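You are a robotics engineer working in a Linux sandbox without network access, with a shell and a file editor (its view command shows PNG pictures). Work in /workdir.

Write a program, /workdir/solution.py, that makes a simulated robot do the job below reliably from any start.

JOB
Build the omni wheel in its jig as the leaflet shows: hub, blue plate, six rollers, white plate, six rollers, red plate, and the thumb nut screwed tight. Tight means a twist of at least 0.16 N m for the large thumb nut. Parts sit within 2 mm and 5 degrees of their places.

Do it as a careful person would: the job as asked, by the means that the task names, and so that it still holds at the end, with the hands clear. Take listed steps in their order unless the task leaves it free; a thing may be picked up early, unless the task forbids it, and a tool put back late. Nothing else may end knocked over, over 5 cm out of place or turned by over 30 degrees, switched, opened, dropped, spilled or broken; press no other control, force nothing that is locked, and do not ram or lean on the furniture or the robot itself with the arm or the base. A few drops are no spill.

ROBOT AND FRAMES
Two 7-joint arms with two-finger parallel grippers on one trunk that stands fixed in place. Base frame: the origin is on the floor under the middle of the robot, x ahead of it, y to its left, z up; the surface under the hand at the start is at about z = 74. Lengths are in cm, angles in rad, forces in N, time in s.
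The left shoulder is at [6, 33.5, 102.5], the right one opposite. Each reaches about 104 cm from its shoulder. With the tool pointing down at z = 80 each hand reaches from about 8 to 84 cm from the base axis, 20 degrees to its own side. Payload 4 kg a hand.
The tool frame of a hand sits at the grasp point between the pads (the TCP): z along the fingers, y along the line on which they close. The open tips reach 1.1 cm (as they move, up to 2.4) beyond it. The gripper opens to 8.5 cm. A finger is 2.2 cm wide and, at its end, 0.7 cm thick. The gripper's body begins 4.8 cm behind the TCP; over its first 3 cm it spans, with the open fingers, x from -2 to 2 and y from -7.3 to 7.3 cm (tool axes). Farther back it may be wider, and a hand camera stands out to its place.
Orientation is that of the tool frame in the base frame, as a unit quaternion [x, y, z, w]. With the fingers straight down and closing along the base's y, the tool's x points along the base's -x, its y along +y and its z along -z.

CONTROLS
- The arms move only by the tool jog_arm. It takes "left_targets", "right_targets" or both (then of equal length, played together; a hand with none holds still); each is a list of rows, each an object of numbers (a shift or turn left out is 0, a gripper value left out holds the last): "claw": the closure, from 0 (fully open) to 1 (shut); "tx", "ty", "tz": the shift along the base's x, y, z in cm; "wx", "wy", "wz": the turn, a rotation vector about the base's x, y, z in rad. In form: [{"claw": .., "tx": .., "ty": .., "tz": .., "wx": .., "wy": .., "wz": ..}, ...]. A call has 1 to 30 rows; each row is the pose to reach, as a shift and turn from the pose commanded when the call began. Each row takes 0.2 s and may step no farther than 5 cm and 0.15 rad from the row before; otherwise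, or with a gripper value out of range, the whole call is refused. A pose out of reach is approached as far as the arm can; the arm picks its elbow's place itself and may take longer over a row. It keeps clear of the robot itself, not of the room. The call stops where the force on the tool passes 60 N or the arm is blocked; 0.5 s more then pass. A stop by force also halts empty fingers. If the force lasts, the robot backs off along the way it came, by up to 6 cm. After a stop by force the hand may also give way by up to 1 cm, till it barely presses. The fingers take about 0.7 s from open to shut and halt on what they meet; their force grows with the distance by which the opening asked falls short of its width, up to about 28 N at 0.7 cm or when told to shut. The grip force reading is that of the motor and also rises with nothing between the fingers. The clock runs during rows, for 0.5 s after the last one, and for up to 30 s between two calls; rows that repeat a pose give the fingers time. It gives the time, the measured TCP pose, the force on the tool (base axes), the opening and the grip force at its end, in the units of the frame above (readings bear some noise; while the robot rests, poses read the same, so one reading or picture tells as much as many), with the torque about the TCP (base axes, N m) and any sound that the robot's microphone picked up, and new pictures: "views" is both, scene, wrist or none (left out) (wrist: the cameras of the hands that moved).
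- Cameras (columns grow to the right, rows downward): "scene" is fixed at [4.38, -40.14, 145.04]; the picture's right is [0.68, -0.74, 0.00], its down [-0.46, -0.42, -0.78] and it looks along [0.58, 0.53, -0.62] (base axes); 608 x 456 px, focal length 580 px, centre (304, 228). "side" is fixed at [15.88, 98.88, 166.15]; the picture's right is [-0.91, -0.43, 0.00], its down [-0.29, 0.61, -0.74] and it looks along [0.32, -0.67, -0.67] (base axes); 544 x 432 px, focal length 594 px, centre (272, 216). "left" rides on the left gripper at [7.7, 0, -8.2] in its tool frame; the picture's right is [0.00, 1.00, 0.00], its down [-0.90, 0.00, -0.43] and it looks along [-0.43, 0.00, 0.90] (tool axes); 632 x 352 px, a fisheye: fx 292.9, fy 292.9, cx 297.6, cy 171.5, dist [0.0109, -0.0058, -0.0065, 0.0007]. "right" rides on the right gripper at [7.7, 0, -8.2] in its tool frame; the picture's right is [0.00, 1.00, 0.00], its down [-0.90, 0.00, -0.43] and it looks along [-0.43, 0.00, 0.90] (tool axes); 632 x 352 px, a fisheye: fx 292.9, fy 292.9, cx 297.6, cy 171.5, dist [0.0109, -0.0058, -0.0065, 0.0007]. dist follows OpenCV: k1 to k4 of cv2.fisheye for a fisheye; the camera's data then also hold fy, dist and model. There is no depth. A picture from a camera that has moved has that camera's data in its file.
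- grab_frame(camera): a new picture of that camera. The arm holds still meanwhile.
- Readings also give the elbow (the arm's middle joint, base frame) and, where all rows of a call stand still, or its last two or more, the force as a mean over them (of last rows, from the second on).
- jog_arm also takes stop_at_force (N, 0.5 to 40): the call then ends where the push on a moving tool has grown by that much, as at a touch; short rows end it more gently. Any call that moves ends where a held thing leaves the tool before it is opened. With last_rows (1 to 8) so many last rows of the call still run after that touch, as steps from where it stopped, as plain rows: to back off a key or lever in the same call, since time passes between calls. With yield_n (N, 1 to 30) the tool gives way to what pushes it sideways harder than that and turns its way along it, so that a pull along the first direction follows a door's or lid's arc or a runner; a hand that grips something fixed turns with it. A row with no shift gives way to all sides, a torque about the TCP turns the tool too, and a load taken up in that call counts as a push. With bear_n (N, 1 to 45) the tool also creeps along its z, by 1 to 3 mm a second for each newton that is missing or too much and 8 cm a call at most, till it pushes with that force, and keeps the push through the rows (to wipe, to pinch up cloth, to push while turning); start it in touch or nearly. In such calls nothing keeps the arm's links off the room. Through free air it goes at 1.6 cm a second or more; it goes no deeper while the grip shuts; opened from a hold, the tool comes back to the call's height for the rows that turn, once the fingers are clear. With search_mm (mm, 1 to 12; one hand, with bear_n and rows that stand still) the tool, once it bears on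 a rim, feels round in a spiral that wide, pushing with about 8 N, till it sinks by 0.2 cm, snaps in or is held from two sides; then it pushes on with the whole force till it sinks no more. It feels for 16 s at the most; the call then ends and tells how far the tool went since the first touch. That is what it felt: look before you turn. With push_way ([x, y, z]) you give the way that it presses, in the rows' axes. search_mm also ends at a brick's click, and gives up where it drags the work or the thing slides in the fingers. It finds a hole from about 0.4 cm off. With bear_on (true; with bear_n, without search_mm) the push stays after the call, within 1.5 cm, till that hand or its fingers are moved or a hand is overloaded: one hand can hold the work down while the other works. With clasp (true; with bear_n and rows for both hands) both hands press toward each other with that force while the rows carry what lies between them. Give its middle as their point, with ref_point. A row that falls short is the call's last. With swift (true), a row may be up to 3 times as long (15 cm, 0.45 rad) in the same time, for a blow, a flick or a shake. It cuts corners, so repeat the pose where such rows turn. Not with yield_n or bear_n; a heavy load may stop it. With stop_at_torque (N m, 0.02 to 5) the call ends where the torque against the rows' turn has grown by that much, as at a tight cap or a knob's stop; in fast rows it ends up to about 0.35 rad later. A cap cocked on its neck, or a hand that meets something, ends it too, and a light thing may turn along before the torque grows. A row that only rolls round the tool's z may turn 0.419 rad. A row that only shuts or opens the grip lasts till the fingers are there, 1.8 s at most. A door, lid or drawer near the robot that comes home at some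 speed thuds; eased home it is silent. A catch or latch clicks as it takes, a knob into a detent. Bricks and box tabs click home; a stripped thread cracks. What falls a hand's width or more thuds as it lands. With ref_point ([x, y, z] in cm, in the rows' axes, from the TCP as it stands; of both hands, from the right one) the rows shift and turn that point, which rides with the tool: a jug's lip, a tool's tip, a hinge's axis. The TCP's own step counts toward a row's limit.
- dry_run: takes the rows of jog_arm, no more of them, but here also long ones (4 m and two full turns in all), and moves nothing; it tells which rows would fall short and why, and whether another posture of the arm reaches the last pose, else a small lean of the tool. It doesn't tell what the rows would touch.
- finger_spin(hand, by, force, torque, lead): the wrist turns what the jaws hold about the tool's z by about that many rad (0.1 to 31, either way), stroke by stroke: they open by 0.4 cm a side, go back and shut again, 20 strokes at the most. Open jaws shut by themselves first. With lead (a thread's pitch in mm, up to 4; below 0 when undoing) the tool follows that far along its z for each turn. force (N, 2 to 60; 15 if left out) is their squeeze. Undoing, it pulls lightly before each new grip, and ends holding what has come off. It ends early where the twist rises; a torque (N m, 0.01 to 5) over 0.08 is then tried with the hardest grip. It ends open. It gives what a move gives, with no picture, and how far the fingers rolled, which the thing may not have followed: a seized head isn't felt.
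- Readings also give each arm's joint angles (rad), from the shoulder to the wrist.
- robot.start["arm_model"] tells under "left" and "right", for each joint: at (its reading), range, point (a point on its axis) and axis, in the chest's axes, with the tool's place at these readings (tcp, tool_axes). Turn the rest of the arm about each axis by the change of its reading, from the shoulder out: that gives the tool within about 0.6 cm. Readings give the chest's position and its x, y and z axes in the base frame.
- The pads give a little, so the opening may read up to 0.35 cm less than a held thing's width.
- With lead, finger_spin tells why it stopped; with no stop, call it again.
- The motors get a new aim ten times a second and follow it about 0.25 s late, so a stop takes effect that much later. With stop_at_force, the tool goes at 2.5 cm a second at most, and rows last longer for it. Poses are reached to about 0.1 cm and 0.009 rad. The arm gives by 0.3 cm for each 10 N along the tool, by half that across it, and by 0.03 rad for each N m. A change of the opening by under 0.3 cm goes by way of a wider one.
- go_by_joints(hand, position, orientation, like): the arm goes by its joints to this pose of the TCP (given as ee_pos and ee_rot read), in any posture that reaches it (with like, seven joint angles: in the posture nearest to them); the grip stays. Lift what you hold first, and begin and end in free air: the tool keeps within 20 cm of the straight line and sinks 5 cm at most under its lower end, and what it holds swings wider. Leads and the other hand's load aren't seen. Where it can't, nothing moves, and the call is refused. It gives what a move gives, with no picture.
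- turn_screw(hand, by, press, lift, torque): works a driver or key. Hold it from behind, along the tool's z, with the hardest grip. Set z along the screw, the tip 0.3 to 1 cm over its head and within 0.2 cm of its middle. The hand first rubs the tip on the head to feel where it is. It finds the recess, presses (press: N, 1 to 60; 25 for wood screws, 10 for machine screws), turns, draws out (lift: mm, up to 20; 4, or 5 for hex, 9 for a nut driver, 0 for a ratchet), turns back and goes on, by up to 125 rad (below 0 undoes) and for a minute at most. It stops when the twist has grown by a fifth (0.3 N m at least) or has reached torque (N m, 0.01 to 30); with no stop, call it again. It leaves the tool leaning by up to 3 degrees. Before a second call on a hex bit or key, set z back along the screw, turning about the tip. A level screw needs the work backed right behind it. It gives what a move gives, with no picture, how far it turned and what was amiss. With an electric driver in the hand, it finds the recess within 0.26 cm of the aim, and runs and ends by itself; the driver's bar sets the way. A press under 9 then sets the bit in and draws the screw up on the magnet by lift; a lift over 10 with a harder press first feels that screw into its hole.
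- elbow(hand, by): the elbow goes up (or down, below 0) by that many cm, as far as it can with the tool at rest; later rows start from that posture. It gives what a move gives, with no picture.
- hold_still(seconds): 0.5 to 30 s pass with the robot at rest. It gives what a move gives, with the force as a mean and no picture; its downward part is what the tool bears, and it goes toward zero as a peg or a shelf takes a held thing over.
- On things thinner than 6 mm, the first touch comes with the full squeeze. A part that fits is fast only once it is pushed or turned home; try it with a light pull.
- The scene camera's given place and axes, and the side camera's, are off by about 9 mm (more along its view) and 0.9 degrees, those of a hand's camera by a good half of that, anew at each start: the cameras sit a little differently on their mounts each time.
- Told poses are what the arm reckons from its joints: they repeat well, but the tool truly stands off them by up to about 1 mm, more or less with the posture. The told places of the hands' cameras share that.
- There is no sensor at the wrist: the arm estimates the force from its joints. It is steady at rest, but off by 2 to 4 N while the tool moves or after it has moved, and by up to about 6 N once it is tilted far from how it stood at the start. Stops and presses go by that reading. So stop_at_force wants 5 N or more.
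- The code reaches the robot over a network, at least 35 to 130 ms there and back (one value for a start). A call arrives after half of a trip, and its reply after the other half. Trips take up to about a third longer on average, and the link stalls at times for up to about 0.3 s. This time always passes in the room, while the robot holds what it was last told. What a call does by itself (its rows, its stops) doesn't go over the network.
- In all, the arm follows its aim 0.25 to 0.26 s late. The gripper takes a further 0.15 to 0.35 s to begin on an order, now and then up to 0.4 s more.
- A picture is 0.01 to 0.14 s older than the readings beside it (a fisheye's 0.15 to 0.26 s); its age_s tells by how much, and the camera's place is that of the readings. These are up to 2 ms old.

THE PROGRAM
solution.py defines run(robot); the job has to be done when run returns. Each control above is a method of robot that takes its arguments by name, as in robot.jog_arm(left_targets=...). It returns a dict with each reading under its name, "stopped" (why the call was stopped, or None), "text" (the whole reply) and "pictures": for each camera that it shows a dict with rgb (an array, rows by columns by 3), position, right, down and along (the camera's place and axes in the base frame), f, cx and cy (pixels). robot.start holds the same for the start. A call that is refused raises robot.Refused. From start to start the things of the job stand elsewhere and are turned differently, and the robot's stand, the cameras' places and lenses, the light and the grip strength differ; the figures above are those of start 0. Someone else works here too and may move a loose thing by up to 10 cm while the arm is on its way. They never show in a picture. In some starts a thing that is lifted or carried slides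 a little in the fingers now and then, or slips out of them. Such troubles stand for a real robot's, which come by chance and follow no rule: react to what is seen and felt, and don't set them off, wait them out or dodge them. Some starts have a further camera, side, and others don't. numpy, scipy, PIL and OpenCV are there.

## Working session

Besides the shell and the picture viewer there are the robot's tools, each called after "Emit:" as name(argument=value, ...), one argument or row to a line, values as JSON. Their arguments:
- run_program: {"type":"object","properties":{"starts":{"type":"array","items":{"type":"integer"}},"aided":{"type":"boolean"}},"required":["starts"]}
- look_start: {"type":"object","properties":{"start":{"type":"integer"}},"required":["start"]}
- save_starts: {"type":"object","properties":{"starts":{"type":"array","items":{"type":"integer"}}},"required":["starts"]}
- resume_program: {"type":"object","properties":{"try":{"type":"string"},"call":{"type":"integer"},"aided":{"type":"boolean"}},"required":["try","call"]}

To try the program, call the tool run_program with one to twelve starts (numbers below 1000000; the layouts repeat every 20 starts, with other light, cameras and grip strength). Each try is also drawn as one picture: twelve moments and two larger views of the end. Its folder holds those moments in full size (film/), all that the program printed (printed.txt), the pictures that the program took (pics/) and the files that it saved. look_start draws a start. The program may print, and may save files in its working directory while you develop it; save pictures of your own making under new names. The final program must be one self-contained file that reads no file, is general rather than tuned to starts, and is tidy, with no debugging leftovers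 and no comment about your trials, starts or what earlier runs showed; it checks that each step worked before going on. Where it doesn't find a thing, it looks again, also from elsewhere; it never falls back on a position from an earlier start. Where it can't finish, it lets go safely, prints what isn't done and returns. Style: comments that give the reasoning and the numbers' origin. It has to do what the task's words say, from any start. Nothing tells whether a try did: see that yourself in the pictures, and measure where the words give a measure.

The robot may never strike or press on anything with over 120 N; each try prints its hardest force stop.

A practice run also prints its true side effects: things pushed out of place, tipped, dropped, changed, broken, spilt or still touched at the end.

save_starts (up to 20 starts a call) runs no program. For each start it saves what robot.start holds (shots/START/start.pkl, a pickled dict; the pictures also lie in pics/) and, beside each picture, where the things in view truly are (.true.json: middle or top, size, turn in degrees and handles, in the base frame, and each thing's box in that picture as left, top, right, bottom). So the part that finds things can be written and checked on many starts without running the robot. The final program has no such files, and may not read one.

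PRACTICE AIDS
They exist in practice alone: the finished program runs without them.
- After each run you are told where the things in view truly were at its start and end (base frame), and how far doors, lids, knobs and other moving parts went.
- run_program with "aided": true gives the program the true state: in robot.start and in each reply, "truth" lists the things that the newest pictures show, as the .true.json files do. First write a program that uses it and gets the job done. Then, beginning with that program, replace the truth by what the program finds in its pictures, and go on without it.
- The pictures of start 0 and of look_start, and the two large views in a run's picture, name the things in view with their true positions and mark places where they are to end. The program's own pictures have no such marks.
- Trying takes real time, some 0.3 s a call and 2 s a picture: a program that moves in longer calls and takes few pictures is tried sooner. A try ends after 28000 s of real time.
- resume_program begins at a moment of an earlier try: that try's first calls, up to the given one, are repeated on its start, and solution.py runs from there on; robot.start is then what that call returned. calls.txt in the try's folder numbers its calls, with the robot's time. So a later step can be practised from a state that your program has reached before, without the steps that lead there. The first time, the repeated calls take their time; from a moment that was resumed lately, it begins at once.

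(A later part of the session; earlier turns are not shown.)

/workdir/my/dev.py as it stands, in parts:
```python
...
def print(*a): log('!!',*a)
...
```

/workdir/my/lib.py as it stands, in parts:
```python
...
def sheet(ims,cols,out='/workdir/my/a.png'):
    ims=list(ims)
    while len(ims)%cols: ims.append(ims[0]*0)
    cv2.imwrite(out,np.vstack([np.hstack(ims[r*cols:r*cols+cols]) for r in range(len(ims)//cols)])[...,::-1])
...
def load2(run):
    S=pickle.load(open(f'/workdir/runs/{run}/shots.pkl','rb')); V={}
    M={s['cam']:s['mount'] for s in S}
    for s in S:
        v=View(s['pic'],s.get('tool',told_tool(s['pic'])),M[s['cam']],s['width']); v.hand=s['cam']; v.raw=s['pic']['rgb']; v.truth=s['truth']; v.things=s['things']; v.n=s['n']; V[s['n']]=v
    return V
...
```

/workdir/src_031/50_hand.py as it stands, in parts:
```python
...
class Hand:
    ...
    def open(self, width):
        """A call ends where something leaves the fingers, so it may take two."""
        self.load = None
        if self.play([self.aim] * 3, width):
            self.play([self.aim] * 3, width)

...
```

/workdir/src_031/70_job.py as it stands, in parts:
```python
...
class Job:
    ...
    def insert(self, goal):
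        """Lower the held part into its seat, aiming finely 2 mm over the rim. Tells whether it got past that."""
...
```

```bash
cd /workdir; head -40 runs/032_start208/log.txt | grep -vE "check|==" | cut -c1-110 | head -26; grep -c "" runs/032_start208/log.txt; grep '!!' runs/032_start208/log.txt | cut -d' ' -f2- | cut -c1-50 | sort | uniq -c; echo; tail -14 runs/032_start210/log.txt | cut -c1-120
```

```text
[17] spot leaflet True 0.87 (75.35,-9.15,74.42) y0.5 t0.3 
[17] spot jig False 0.37 (61.57,-33.98,74.14) y15.5 t0.3 
[17] spot rack True 0.86 (57.83,-29.47,76.31) y105.6 t0.1 
[17] spot blue plate True 0.82 (40.94,11.17,77.08) y33.7 t0.2 err(-1,-0,1) tt0
[17] spot white plate True 0.85 (40.08,24.71,78.57) y3.7 t0.2 err(-0,-1,2) tt0
[17] spot red plate True 0.89 (53.94,12.02,77.02) y3.6 t0.9 err(-1,0,2) tt0
[17] spot tray False 0.39 (98.98,-44.94,74.81) y88.4 t0.3 
[17] spot thumb nut True 0.94 (55.46,25.44,76.32) y-0.0 t0.2 
[17] spot hub False 0.35 (75.47,-21.85,76.13) y-74.2 t99.6 err(-51,-433,-16) tt0
[17] survey [np.float64(0.94), np.float64(0.95)]
[33] spot leaflet True 0.96 (75.45,-9.09,74.31) y0.8 t0.1 
[33] spot jig True 0.96 (54.47,-4.98,74.44) y89.9 t0.1 
[33] spot rack True 0.91 (57.83,-29.47,76.26) y105.7 t0.1 
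[33] spot blue plate False 0.00 None err(-1,-0,1) tt0
[33] spot white plate True 0.81 (40.96,11.06,77.04) y33.7 t0.3 err(9,-137,-14) tt0
[33] spot red plate True 0.86 (53.97,11.95,76.98) y3.7 t1.3 err(-0,-1,1) tt0
[33] spot tray False 0.29 (45.80,0.61,75.33) y90.4 t0.3 
[33] spot thumb nut True 0.81 (55.49,25.36,76.25) y-0.0 t1.8 
[33] spot hub False 0.12 (91.80,-32.84,76.41) y-89.8 t93.2 err(77,-572,-10) tt0
[33] survey [np.float64(0.94), np.float64(0.95)]
[52] spot leaflet True 0.93 (75.51,-9.09,74.14) y1.0 t0.2 
[52] spot rack True 0.90 (57.90,-29.56,76.24) y105.7 t0.0 
[52] spot blue plate False 0.00 None err(-1,-0,1) tt0
[52] spot white plate True 0.81 (40.05,24.70,78.48) y3.8 t0.4 err(-0,-1,1) tt0
[52] spot red plate True 0.94 (53.97,12.08,76.99) y3.7 t0.5 err(-0,1,1) tt0
[52] spot tray False 0.41 (48.53,-49.63,74.82) y89.7 t0.3 
466
      1 !! Not done: hub, blue plate, roller 1, roller 2, 
     11 !! hub: it is not where it was
      4 !! hub: it was not found
      2 !! hub: no hand can get at it

[674] grip right lean45 roll2.4 hold(1.11,0.00,2.62)
[676] width 3.20
[676] == ['thumb nut'] 1645s
[678]    > jog_arm stopped in row 12 (right hand): FORCE
[680] aside (39.38,-9.99,79.17) y-59.8 t47.0
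[680] == ['thumb nut'] 1657s
[684] refine thumb nut 0.92 (36.56,-5.15,75.59) y91.6 t90.2 
[684] grip right lean14 roll2.3 hold(0.44,0.00,1.73)
[686] width 3.20
[686] == ['thumb nut'] 1676s
[688]    > jog_arm stopped in row 14 (right hand): FORCE
[690] aside (40.11,-7.17,79.53) y-30.1 t41.8
[691] !! Not done: thumb nut, tightening, straightening
[691] cpu 498.03 pics 197
```

```bash
cd /workdir && python - <<'E'
import sys; sys.path.insert(0,'my')
from lib import *
V=list(load2('032_start208').values()); ims=[]
for k in (1,2,4,5,6,12):
    v=V[k]; im=cv2.resize(np.array(v.raw,np.uint8),None,fx=.7,fy=.7,interpolation=cv2.INTER_AREA); cv2.putText(im,f'{v.hand} {v.n}',(5,20),0,.6,(255,255,0),2); ims.append(im)
    print(v.hand,np.median(v.rgb[:250,80:520].reshape(-1,3),0).round())
sheet(ims,3)
E
sed -n '/== ..thumb nut/,$p' runs/032_start210/log.txt | grep -E "refine|spot_f|grip |aside|!!|DROP" | sed -E 's/^\[[0-9]+\] //; s/refine thumb nut ([0-9.]+) \([0-9.-]+,[0-9.-]+,([0-9.]+)\) y[0-9.-]+ (t[0-9]+).*/\1 z\2 \3/; s/grip (.)[a-z]+ lean/\1/; s/roll[0-9.]+ hold//; s/aside.* (t[0-9]+).*/aside\1;/' | tr '\n' ' ' | cut -c1-1500
```

```text
right [176. 139. 101.]
right [175. 142. 106.]
left [234. 122.  64.]
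left [235. 123.  66.]
left [237. 124.  68.]
left [252. 137.  78.]
0.96 z75.28 t0 l0 (-0.00,0.00,1.39) DROP thumb nut 7 16 (60.78,-2.79,83.72) y-174.8 t0.4 !! thumb nut: it slipped out of the fingers spot_fallen thumb nut True 0.85 (62.73,-2.98,73.80) y180.0 t178.6  !! thumb nut: no hand can get at it spot_fallen thumb nut True 0.85 (62.71,-2.99,73.87) y52.3 t178.8  !! thumb nut: no hand can get at it spot_fallen thumb nut True 0.85 (62.70,-2.98,73.87) y95.3 t178.7  !! thumb nut: no hand can get at it spot_fallen thumb nut True 0.87 (62.71,-3.01,73.83) y95.3 t178.9  !! thumb nut: no hand can get at it spot_fallen thumb nut True 0.85 (62.72,-2.98,73.89) y95.3 t178.6  !! thumb nut: no hand can get at it spot_fallen thumb nut True 0.85 (62.74,-2.99,73.83) y95.3 t179.2  !! thumb nut: no hand can get at it spot_fallen thumb nut True 0.87 (62.76,-2.96,73.83) y95.3 t178.5  !! thumb nut: no hand can get at it spot_fallen thumb nut True 0.85 (62.73,-2.98,73.83) y92.7 t179.0  !! thumb nut: no hand can get at it spot_fallen thumb nut True 0.85 (62.74,-2.98,73.85) y-177.8 t179.0  !! thumb nut: no hand can get at it spot_fallen thumb nut True 0.85 (62.72,-2.98,73.84) y-158.5 t178.8  !! thumb nut: no hand can get at it spot_fallen thumb nut True 0.83 (62.73,-3.01,74.72) y-64.5 t3.1  0.62 z74.91 t1 0.70 z75.07 t8 0.57 z75.06 t8 0.70 z75.01 t7 l8 (-0.00,0.00,1.39) !! thumb nut: it does not show in its seat spot_fallen thumb nut True 0.85 (54.49,-5.02,80.06) y166.0 t179.1  0.86 z80.06 t178 0.82 z80.15 t177 r45 (1.11,0.00,2.62) asidet47; 0.92 z75.59 t90 r14 (
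```

View /workdir/my/a.png

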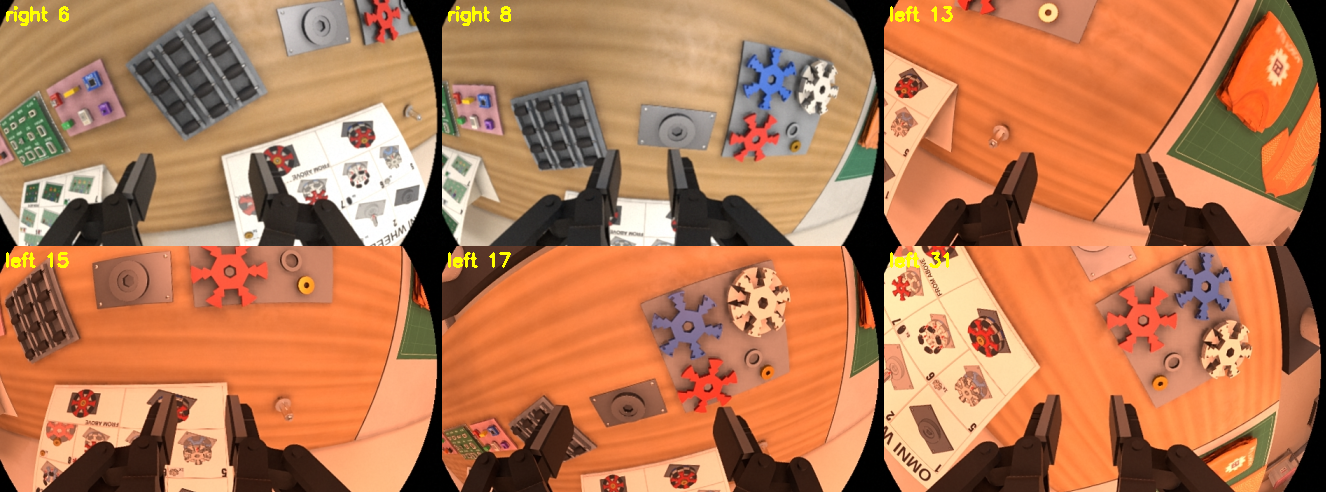

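```bash
cd /workdir && cat > my/u9.py <<'E'
import glob,cv2,numpy as np,pickle
np.set_printoptions(suppress=True,precision=2,linewidth=170)
R={}
for d in sorted(glob.glob('/workdir/runs/0*')):
    n=int(d.split('/')[-1][:3]); st=d.split('start')[1]
    if n<9 or n in(12,16,22,23,29,31): continue
    for h,c in(('right',3),('left',4)):
        ps=sorted(glob.glob(f'{d}/pics/*_{h}.png'))[1:1+c]
        if len(ps)<c or (st,h) in R: continue
        R[st,h]=d.split('/')[-1],np.median([cv2.imread(p)[:220:4,100:500:4,::-1] for p in ps],axis=(0,1,2))
pickle.dump(R,open('/workdir/my/u9.pkl','wb'))
M=np.array([m for _,m in R.values()]); K=list(R); print(len(M),np.median(M,0))
for nm,x in(('r/g',M[:,0]/M[:,1]),('b/g',M[:,2]/M[:,1]),('g',M[:,1])):
    o=np.argsort(x); print(nm,np.percentile(x,[0,2,10,50,90,98,100]),[R[K[i]][0][:3]+'/'+K[i][0]+K[i][1][0] for i in(*o[:3],*o[-3:])])
# the start pictures of all four cameras: more draws of the cast
X=[]
for p in glob.glob('/workdir/runs/*/pics/000_[lr]*.png')+glob.glob('/workdir/shots/*/pics/000_[lr]*.png'):
    m=np.median(cv2.imread(p)[:220:4,100:500:4,::-1],axis=(0,1)); X.append((round(m[0]/m[1],2),round(m[2]/m[1],2),m[1]))
X=np.array(sorted(set(X))); print(len(X)); print(np.percentile(X,[0,1,50,99,100],axis=0).T)
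E
python my/u9.py; grep -n "\.rgb" src/*.py | cut -c1-140
```

```text
262 [151. 122.  90.]
r/g [1.11 1.15 1.19 1.25 1.31 1.38 1.9 ] ['009/31l', '015/92r', '030/207l', '027/124l', '028/138r', '032/208l']
b/g [0.54 0.67 0.7  0.74 0.78 0.81 0.83] ['032/208l', '015/89r', '015/85r', '014/83r', '017/72l', '009/31l']
g [ 88.    94.22 105.   122.   145.   157.   177.  ] ['018/49r', '018/48r', '027/124r', '027/121l', '015/86l', '017/70r']
314
[[  1.1    1.16   1.26   1.38   1.9 ]
 [  0.56   0.67   0.74   0.81   0.84]
 [ 82.    91.26 123.5  169.87 190.  ]]
src/30_vision.py:20:        self.rgb = cv2.GaussianBlur(np.asarray(picture["rgb"], np.float32), (0, 0), 0.6)
src/30_vision.py:33:        mask = np.zeros(self.rgb.shape[:2], np.uint8)
src/30_vision.py:40:        dx, dy = (cv2.Sobel(self.rgb, -1, *order) for order in ((1, 0), (0, 1)))
src/30_vision.py:59:        rows, columns = self.rgb.shape[:2]
src/30_vision.py:71:        before, middle, after = (sample(self.rgb, scan + k * along[:, None], cv2.INTER_CUBIC) for k in (-1, 0, 1))
src/30_vision.py:164:    lights = [np.log(np.clip(cv2.GaussianBlur(view.rgb.max(axis=2), (0, 0), 1.5), 30, 120)) for view in views]
src/40_find.py:83:    light = np.median(sample(view.rgb, view.project(lines)).max(axis=2), axis=1)
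src/40_find.py:144:        total, weights = total + weight * sample(colour(view.rgb), pixels), weights + weight
src/60_bench.py:26:            share *= ramp(max(colour(sample(view.rgb, view.project(points[None]))).mean() for view in views), 0.2, 0.6)
```

```bash
cd /workdir; wc -l src/*.py; cat src/30_vision.py
```

```text
   28 src/00_head.py
   77 src/10_geom.py
  336 src/20_shapes.py
  180 src/30_vision.py
  237 src/40_find.py
  154 src/50_hand.py
  104 src/55_handling.py
  231 src/60_bench.py
  452 src/70_job.py
 1799 total
# --------------------------------------------------------------- pictures

# The hand camera's told pose in the tool's frame.
TOLD_MOUNT = pose((7.68, 0, -8.24), (0, 0, np.pi / 2)) @ roll(-0.4446)
# Edges are sorted by their direction into this many classes.
SLANTS = 12


def sample(image, pixels, how=cv2.INTER_LINEAR):
    pixels = pixels.astype(np.float32)
    return cv2.remap(image, pixels[..., 0], pixels[..., 1], how, borderMode=cv2.BORDER_REPLICATE)


class View:
    """A picture of a hand's camera. It is placed by the reading of the tool's pose
    rather than by the camera's told place, since that reading also steers the arm."""

    def __init__(self, picture, tool, mount, width):
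        self.tool, self.mount, self.fingers = tool, mount, Fingers(width)
        self.rgb = cv2.GaussianBlur(np.asarray(picture["rgb"], np.float32), (0, 0), 0.6)
        self.focal, self.dist = picture["f"], picture["dist"]
        # The told centre counts from the picture's corner, OpenCV from a pixel's middle.
        self.centre = np.array([picture["cx"], picture["cy"]]) - 0.5

    @property
    def camera(self):
        return self.tool @ self.mount

    @cached_property
    def finger_mask(self):
        points = np.mgrid[-2:2.1:0.25, -9:9:0.25, -9:3:0.25].reshape(3, -1).T
        pixels = self.pixels(apply(inv(self.mount), points[self.fingers.holds(points, 0.1)]))
        mask = np.zeros(self.rgb.shape[:2], np.uint8)
        mask[tuple(pixels[self.shows(pixels, 0)].astype(int).T[::-1])] = 255
        return cv2.dilate(mask, np.ones((13, 13)))

    @cached_property
    def edge_distances(self):
        """For each of some slants, how far each pixel is from an edge that runs so."""
        dx, dy = (cv2.Sobel(self.rgb, -1, *order) for order in ((1, 0), (0, 1)))
        # A Sobel response of 45 is a slope of 6 levels a pixel, twice what the grain makes.
        edges = cv2.Canny(dx.astype(np.int16), dy.astype(np.int16), 25, 45, L2gradient=True) > self.finger_mask
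        slant = np.arctan2(-2 * np.sum(dx * dy, axis=2), np.sum(dy * dy - dx * dx, axis=2)) / 2
        return np.array([cv2.distanceTransform(np.uint8(~(edges & (abs(wrap(slant - a, np.pi)) < 0.3))), cv2.DIST_L2, 3)
                         for a in np.arange(SLANTS) * np.pi / SLANTS])

    def pixels(self, points):
        """Fisheye projection of points given in the camera's frame."""
        r = np.hypot(points[..., 0], points[..., 1]) + 1e-9
        angle = np.arctan2(r, points[..., 2])
        bent = angle * np.polyval([*self.dist[::-1], 1], np.minimum(angle, 1.3) ** 2)
        return self.focal * points[..., :2] * (bent / r)[..., None] + self.centre

    def project(self, points):
        return self.pixels(apply(inv(self.camera), points))

    def shows(self, pixels, border=4):
        """Are the pixels in the picture and in the lens's circle of 1.08 rad?"""
        rows, columns = self.rgb.shape[:2]
        return (between(pixels[..., 0], 0, columns - 1, -border) & between(pixels[..., 1], 0, rows - 1, -border)
                & (norm(pixels - self.centre, axis=-1) < 1.08 * self.focal - border))

    def find_edges(self, edges, reach):
        """For model edges (camera frame), the strongest near step of colour
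        across each: whether there is one, its pixel and the edge's normal."""
        pixels = self.pixels(edges[:, :3])
        along = unit(self.pixels(edges[:, :3] + 0.01 * edges[:, 3:]) - pixels)
        normal = np.c_[along[:, 1], -along[:, 0]]
        offsets = np.arange(-reach - 1, reach + 1.01, 0.5)
        scan = pixels[:, None] + offsets[:, None] * normal[:, None]
        before, middle, after = (sample(self.rgb, scan + k * along[:, None], cv2.INTER_CUBIC) for k in (-1, 0, 1))
        profile = (before + middle + after) / 3
        step = norm(profile[:, 2:] - profile[:, :-2], axis=2)
        askew = norm(after - before, axis=2)[:, 2:-2] / 2
        low, peak, high = step[:, :-2], step[:, 1:-1], step[:, 2:]
        # The grain makes steps of up to 3 levels; an edge over 30 degrees askew is another one.
        strength = np.where((peak > low) & (peak >= high) & (peak > 3.5) & (askew < 0.6 * peak), peak, 0)
        best = np.argmax(strength * np.exp(-0.5 * (offsets[2:-2] / reach) ** 2), axis=1)
        at = np.arange(len(best)), best
        # The top of a parabola through three samples places the edge between them.
        curvature = np.minimum(low[at] - 2 * peak[at] + high[at], -1e-6)
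        offset = offsets[2:-2][best] + 0.25 * (low[at] - high[at]) / curvature
        return strength[at] > 0, pixels + offset[:, None] * normal, normal


def hidden(points, eye, shape, margin):
    """Which points does the shape hide from the eye? All in the shape's frame. A margin
    below zero is for the shape's own points, next to which the sight is probed finely."""
    sight = unit(eye - points)
    nearest = -np.sum(points * sight, axis=1)
    close = norm(points + np.maximum(nearest, 0)[:, None] * sight, axis=1) < shape.size
    result = np.zeros(len(points), bool)
    if margin < 0:
        steps = np.r_[0.08:2:0.12, 2:9:0.3][None]
    else:
        steps = nearest[close, None] + np.arange(-shape.size, shape.size, 0.3)
        steps = np.clip(steps, 0.25, norm(eye - points[close], axis=1, keepdims=True))
    result[close] = shape.holds(points[close, None] + steps[..., None] * sight[close, None], margin).any(axis=1)
    return result


class Sighting:
    """One shape in one view. where(x) is its pose in the camera's frame for the
    unknowns x of a fit; others are (shape, pose in the room) that may hide it."""

    def __init__(self, view, shape, where, others=()):
        self.view, self.shape, self.where = view, shape, where
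        self.others = [] if shape is view.fingers else [(view.fingers, view.tool), *others]

    def choose_edges(self, x):
        T = self.where(x)
        eye = inv(T)[:3, 3]
        edges = self.shape.edges(eye)
        edges = edges[self.view.shows(self.view.pixels(apply(T, edges[:, :3])))]
        if self.others:
            edges = edges[~hidden(edges[:, :3], eye, self.shape, -0.03)]
        self.in_view = len(edges)
        for shape, place in self.others:
            to_other = inv(place) @ self.view.camera
            edges = edges[~hidden(apply(to_other @ T, edges[:, :3]), to_other[:3, 3], shape, 0.08)]
        self.edges = edges

    def match(self, x, reach):
        self.points, self.pixels, self.normals = np.zeros((0, 3)), np.zeros((0, 2)), np.zeros((0, 2))
        if len(self.edges):
            found, pixels, normals = self.view.find_edges(moved(self.where(x), self.edges), reach)
            self.points, self.pixels, self.normals = self.edges[found, :3], pixels[found], normals[found]

    def misfit(self, x):
        return np.sum((self.view.pixels(apply(self.where(x), self.points)) - self.pixels) * self.normals, axis=1)


def fit(sightings, spread, reaches):
    """Find the unknowns, expected within spread of zero, that lay the model edges
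    on those of the pictures. The search narrows through reaches (px). Also gives
    the share of edge samples that are met within 0.8 px."""
    spread = np.asarray(spread, float)
    x = np.zeros(len(spread))

    def misfit(x):
        return np.concatenate([s.misfit(x) for s in sightings])

    for round_, reach in enumerate(reaches):
        for s in sightings:
            if round_ in (0, len(reaches) - 2):
                s.choose_edges(x)
            s.match(x, reach)
        now = misfit(x)
        slopes = np.array([(misfit(x + 1e-4 * e) - now) / 1e-4 for e in np.eye(len(x))]).T
        change = 0 * x
        for _ in range(4):
            # Cauchy weights; an edge is good to about 0.7 px, as neighbours err alike.
            weight = 2 / (1 + ((now + slopes @ change) / (reach / 3)) ** 2)
            change = -np.linalg.solve(slopes.T * weight @ slopes + np.diag(spread ** -2),
                                      slopes.T @ (weight * now) + x / spread ** 2)
        x = x + change
    # A few samples of a thing that is mostly hidden prove nothing.
    due = sum(max(len(s.edges), 0.4 * s.in_view) for s in sightings)
    return x, np.sum(abs(misfit(x)) < 0.8) / max(20, due)


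def calibrate(views):
    """The camera's true pose on the tool, from the fingers at several openings."""
    lights = [np.log(np.clip(cv2.GaussianBlur(view.rgb.max(axis=2), (0, 0), 1.5), 30, 120)) for view in views]
    results = []
    # Try shifts of up to three times the stated error, which is largest along the view.
    for depth in np.arange(-2.4, 2.41, 0.3):
        shifts = np.mgrid[-1.6:1.61:0.1, -1.6:1.61:0.1, 0:1].reshape(3, -1).T + (0, 0, depth)
        score = 0
        for view, light in zip(views, lights):
            for grow in (0.15, -0.15):
                points = apply(inv(TOLD_MOUNT), view.fingers.silhouette(grow)[::2, :3])
                score += np.sign(grow) * sample(light, view.pixels(points - shifts[:, None])).mean(axis=1)
        rough = TOLD_MOUNT @ pose(shifts[np.argmax(score)])
        sightings = [Sighting(view, view.fingers, lambda x: inv(rough @ pose(x[:3], x[3:]))) for view in views]
        x, share = fit(sightings, [0.5] * 3 + [0.006] * 3, (5, 4, 3, 2, 1.5, 1.5))
        results.append((rough @ pose(x[:3], x[3:]), share))
    return max(results, key=itemgetter(1))
```

```bash
cd /workdir; cat src/40_find.py
```

```text
# ---------------------------------------------------------- finding things

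# Expected errors of a guess along and about a thing's own axes. 0.004 rad is
# what the calibration leaves of the camera's turn.
STANDING = (0.5, 0.5, 0.1, 0.004, 0.004, 0.2)
LOOSE = (0.5, 0.5, 0.6, 0.08, 0.08, 0.2)
# How far from the model's edges those of the picture are sought, round by round, in px.
WIDE, NARROW = (8, 6, 4, 3, 2, 1.5), (4, 3, 2, 1.5)


def best_views(views, point):
    """The three nearest of the views that show a point."""
    showing = [view for view in views if view.shows(view.project(point), 15)]
    return sorted(showing or views, key=lambda view: norm(view.camera[:3, 3] - point))[:3]


def locate(shape, guess, views, spread, others, reaches):
    """Refine a pose by the edges in some views; gives it and the share of edges met."""
    def sighting(k, view):
        to_camera = inv(view.camera) @ guess
        slack = slice(3 * k + 3, 3 * k + 6)
        return Sighting(view, shape, lambda x: to_camera @ pose(x[:3] + (x[slack] if k else 0), x[3:6]), others)

    # Told poses disagree by about half a millimetre, so later views may shift against the first.
    x, share = fit([sighting(k, view) for k, view in enumerate(views)],
                   [*spread] + [0.05] * 3 * (len(views) - 1), reaches)
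    return guess @ pose(x[:3], x[3:6]), share


def ramp(values, low, high):
    return np.clip((values - low) / (high - low), 0, 1)


def excess(rgb, more, less):
    """How far one colour channel exceeds another, as a share of the channels' sum. Wood
    has 0.05 to 0.12 more red than green, and up to 0.13 more green than blue."""
    return (rgb[..., more] - rgb[..., less]) / (rgb.sum(axis=-1) + 20)


def blueness(rgb):
    return ramp(excess(rgb, 2, 0), 0.12, 0.22)


def redness(rgb):
    return ramp(excess(rgb, 0, 1), 0.2, 0.3)


def greyness(rgb):
    return ramp(excess(rgb, 2, 0), -0.16, -0.04)


def brassiness(rgb):
    """Brass is poorer in blue than wood; where it mirrors the lamp, it glares in a pale yellow."""
    yellow = ramp(excess(rgb, 1, 2) + 0.13 * (rgb[..., 1] > 240), 0.13, 0.23)
    return yellow * between(excess(rgb, 0, 1), 0, 0.18, 0.04)


def steeliness(rgb):
    """Light and without a hue, like steel or the white plate."""
    return ramp(np.ptp(rgb, axis=-1) / (rgb.sum(axis=-1) + 20), 0.16, 0.1) * ramp(rgb.max(axis=-1), 50, 80)


def blackness(rgb):
    return ramp(np.ptp(rgb, axis=-1), 35, 20) * ramp(rgb.max(axis=-1), 120, 90)


def paleness(rgb):
    """Paper, steel and the white plate are far richer in blue than wood and grey plastic."""
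    return np.log(np.clip(rgb[..., 2], 60, 230))


def darkness(rgb):
    return -np.log(np.clip(rgb.max(axis=-1), 50, 130))


COLOURS = {HUB: steeliness, BLUE: blueness, WHITE: steeliness, RED: redness, ROLLER: blackness, NUT: brassiness}


def contrast(place, view):
    """How many times lighter a picture is beside a roller at some place than on its darker flank."""
    across = unit(np.cross(place[:3, 0], (view.camera - place)[:3, 3]))
    lines = apply(place, lattice(np.linspace(-1.2, 1.2, 7), 0, 0)) + np.outer((0.6, -0.6, 1.7, -1.7), across)[:, None]
    light = np.median(sample(view.rgb, view.project(lines)).max(axis=2), axis=1)
    return light[2:].max() / (light[:2].min() + 1)


class Pattern:
    """How a resting thing looks from above: level outlines, run anticlockwise,
    with more of some colour at gap inside them than outside. rests are the
    poses that look like this, spread is how well a match tells them."""

    def __init__(self, rests, colour, outlines, gap, period, spread):
        self.rests, self.colour, self.spread = rests, colour, spread
        edges = np.vstack(outlines)
        out = gap * np.cross(edges[:, 3:], UP)
        self.probes = np.vstack([edges[:, :3] - out, edges[:, :3] + out])
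        self.weights = np.repeat([1, -1], len(edges)) / len(edges)
        # From one yaw to the next the farthest probe moves by one gap.
        self.yaws = np.arange(0, period, gap / norm(edges[:, :2], axis=1).max()) if period else [0.0]


def flat_pattern(z, colour, edges, gap, period, spread=STANDING):
    rest = rise(TABLE + z)
    return [Pattern([rest], colour, [moved(rest, edges)], gap, period, spread)]


PATTERNS = {
    JIG: flat_pattern(JIG.BASE, greyness, rectangle(JIG.LONG, JIG.WIDE, 0), 0.6, np.pi),
    TRAY: flat_pattern(TRAY.THICK, greyness, rectangle(TRAY.LONG, TRAY.WIDE, 0), 0.8, np.pi),
    # The rack is square; only its rails tell which way it is turned.
    RACK: [Pattern([level(0, 0, TABLE + RACK.HIGH, yaw) for yaw in (0, np.pi / 2)], greyness,
                   [rectangle(RACK.HALF, RACK.HALF, TABLE + RACK.HIGH + RACK.FLOOR)], 0.6, np.pi / 2, STANDING)],
    LEAFLET: flat_pattern(0, paleness, outline([(4, 21), (0, 21), (0, -21), (4, -21)], 0, 0.5), 1.0, 2 * np.pi),
    # The tray's stands hold the plates 2 cm over the table.
    BLUE: flat_pattern(2 + BLUE.thick, blueness, RED.top, 0.3, SIXTH, LOOSE),
    WHITE: flat_pattern(2 + WHITE.thick, paleness, RED.top, 0.3, SIXTH, LOOSE),
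    RED: flat_pattern(2 + RED.thick, redness, RED.top, 0.3, SIXTH, LOOSE),
    # The nut lies flat or leans on an edge. Upside down is tried first, since that adds only the collar's edge.
    NUT: [Pattern([rise(TABLE + 0.7) @ pitch(np.pi), rise(TABLE + 2)]
                  + [level(0, 0, TABLE + 1.6, k * SIXTH) @ pitch(0.6) @ rise(0.4) for k in range(6)],
                  brassiness, [arc(NUT.RIM, TABLE + 1.6, 36), arc(NUT.BORE, TABLE + 1.6, 8) * BACKWARD],
                  0.4, 0, (0.5, 0.5, 0.6, 0.15, 0.15, 0.001))],
    # The hub stands or lies.
    HUB: [Pattern([level(0, 0, TABLE + 0.2, k * SIXTH / 3) for k in range(3)], paleness,
                  [arc(HUB.FLANGE, TABLE + 1.6, 36), arc(HUB.FLAT, TABLE + 5.8, 18)],
                  0.4, 0, (0.5, 0.5, 0.4, 0.02, 0.02, 0.3)),
          Pattern([spin(end) @ level(-2.8, 0, TABLE + 2.2) @ pitch(HUB.LYING) @ spin(turn)
                   for end in (0, np.pi) for turn in (0, SIXTH / 2)], paleness,
                  [rectangle(2.8, HUB.FLAT, TABLE + 2, 0.3)], 0.5, np.pi, (0.5, 0.5, 0.5, 0.15, 0.08, 0.3))],
    ROLLER: flat_pattern(1.6, darkness, rectangle(ROLLER.HALF, 1.0, 0, 0.3), 0.45, np.pi,
                         (0.5, 0.5, 0.8, 0.001, 0.1, 0.3)),
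}
CELL = 0.2   # of a map of the table; the survey's pictures have 1 to 2 mm a pixel


def mosaic(views, colour, xs, ys, z):
    """A map of a colour at one height; each spot is taken mainly from the nearest view."""
    grid = np.stack(np.meshgrid(xs, ys, [z], indexing="ij"), axis=-1)[:, :, 0]
    total, weights = 0, 1e-12
    for view in views:
        pixels = view.project(grid)
        seen = view.shows(pixels) & (sample(view.finger_mask, pixels) == 0)
        weight = seen * (30 / norm(grid - view.camera[:3, 3], axis=-1)) ** 10
        total, weights = total + weight * sample(colour(view.rgb), pixels), weights + weight
    return (total / weights).astype(np.float32), (weights > 1e-9).astype(np.float32)


def scan(pattern, views, area, lift=0.0):
    """The level poses in an area (x from, x to, y from, y to) that match a pattern, the best first."""
    half = int(norm(pattern.probes[:, :2], axis=1).max() / CELL) + 2
    xs, ys = (np.arange(low - half * CELL, high + half * CELL, CELL) for low, high in (area[:2], area[2:]))
    layers = []
    for z in np.unique(pattern.probes[:, 2]):
        plan, seen = mosaic(views, pattern.colour, xs, ys, z + lift)
        # Unseen spots get the colour of their surroundings, so that they make no edges.
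        around = cv2.blur(plan * seen, (41, 41)) + 1e-4 * plan.sum() / (seen.sum() + 1)
        layers.append((z, np.where(seen > 0, plan, around / (cv2.blur(seen, (41, 41)) + 1e-4))))
    best, best_yaw = np.full((len(xs), len(ys)), -np.inf, np.float32), np.zeros((len(xs), len(ys)))
    for yaw in pattern.yaws:
        cells = np.round(apply(spin(yaw), pattern.probes)[:, :2] / CELL).astype(int) + half
        score = 0
        for z, plan in layers:
            kernel, here = np.zeros((2 * half + 1,) * 2, np.float32), pattern.probes[:, 2] == z
            np.add.at(kernel, tuple(cells[here].T), pattern.weights[here])
            score = score + cv2.filter2D(plan, -1, kernel)
        score = cv2.GaussianBlur(score, (0, 0), 1.0)
        best_yaw[score > best] = yaw
        best = np.maximum(best, score)
    # The wood's grain scores under 0.06.
    peaks = np.argwhere(((best == cv2.dilate(best, np.ones((11, 11)))) & (best > 0.06))[half:-half, half:-half]) + half
    peaks = sorted(map(tuple, peaks), key=lambda cell: -best[cell])
    return [(best[i, j], level(xs[i], ys[j], lift, best_yaw[i, j])) for i, j in peaks]


@cache
def aspects(shape):
    """Directions all round a part, and 48 of the edge samples that show from each."""
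    directions, samples = unit(np.random.default_rng(0).normal(size=(300, 3))), []
    for eye in 25 * directions:
        edges = shape.edges(eye)
        edges = edges[~hidden(edges[:, :3], eye, shape, -0.03)]
        samples.append(edges[np.linspace(0, len(edges) - 1, 48).astype(int)])
    return directions, np.array(samples)


def likeness(shape, poses, view, blur):
    """For many poses at once, how near the shape's edges lie to like edges of a view; blur is in px."""
    poses = inv(view.camera) @ poses
    to_camera, places = poses[:, :3, :3].transpose(0, 2, 1), poses[:, None, :3, 3]
    directions, samples = aspects(shape)
    edges = samples[np.argmin(np.sum(to_camera * places, axis=2) @ directions.T, axis=1)]
    pixels, ahead = (view.pixels((edges[..., :3] + k * edges[..., 3:]) @ to_camera + places) for k in (0, 0.01))
    slants = np.round(heading((ahead - pixels).T).T / np.pi * SLANTS).astype(int) % SLANTS
    shown = view.shows(pixels)
    columns, rows = np.moveaxis(np.round(pixels).astype(int), -1, 0) * shown
    return np.mean(shown * np.exp(-view.edge_distances[slants, rows, columns] / blur), axis=1)


def slides(shape, hold, view):
    """The likeliest of the poses to which a held part can slide and turn without leaving the pads."""
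    changes = lattice(np.arange(-2, 2.1, 0.2), np.arange(-1, 3.5, 0.2), np.arange(-1, 1.05, 0.1))
    poses = view.tool @ np.array([pitch(turn) @ level(x, 0, z) for x, z, turn in changes]) @ hold
    return poses[np.argsort(-likeness(shape, poses, view, 3))[:16]]


def tumble(shape, guess, views, taken):
    """Poses near a guess, turned in any way, that suit the views' edges, the best first.
    The best of many random poses climb by ever smaller random steps. They are kept out
    of other things, which taken(points) tells."""
    chance = np.random.default_rng(0)
    middle, inner = body(shape).mean(axis=0), body(shape)[:30]
    steps = np.arange(-shape.size - 2, shape.size + 2, 0.3)
    corner = apply(guess, middle) + steps[0]
    solid = taken(apply(guess, middle) + lattice(steps, steps, steps)).reshape([len(steps)] * 3)

    def scores(poses, blur):
        points = inner @ poses[:, :3, :3].transpose(0, 2, 1) + poses[:, None, :3, 3]
        x, y, z = np.clip(np.round((points - corner) / 0.3), 0, len(steps) - 1).astype(int).T
        return np.mean([likeness(shape, poses, view, blur) for view in views], axis=0) - solid[y, x, z].mean(axis=0)

    def shaken(poses, count, turn, shift):
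        change = np.tile(np.eye(4), (len(poses) * count, 1, 1))
        change[:, :3, :3] = Rotation.from_rotvec(chance.normal(0, turn, (len(change), 3))).as_matrix()
        change[:, :3, 3] = chance.normal(middle, shift, (len(change), 3))
        change[::count] = pose(middle)
        return np.repeat(poses, count, axis=0) @ change @ pose(-middle)

    # A plate is too flat to come to rest steeply.
    poses = shaken([guess], 12000, 0.17 if isinstance(shape, Plate) else 2, 1.0)
    best = np.argsort(-scores(poses, 4))[:80]
    for size in np.geomspace(0.35, 0.03, 18):
        poses = shaken(poses[best], 12, size / norm(inner - middle, axis=1).mean(), size)
        score = scores(poses, 1 + 8 * size)
        best = np.argmax(score.reshape(-1, 12), axis=1) + np.arange(0, len(score), 12)
    return poses[best[np.argsort(-score[best])]]
```

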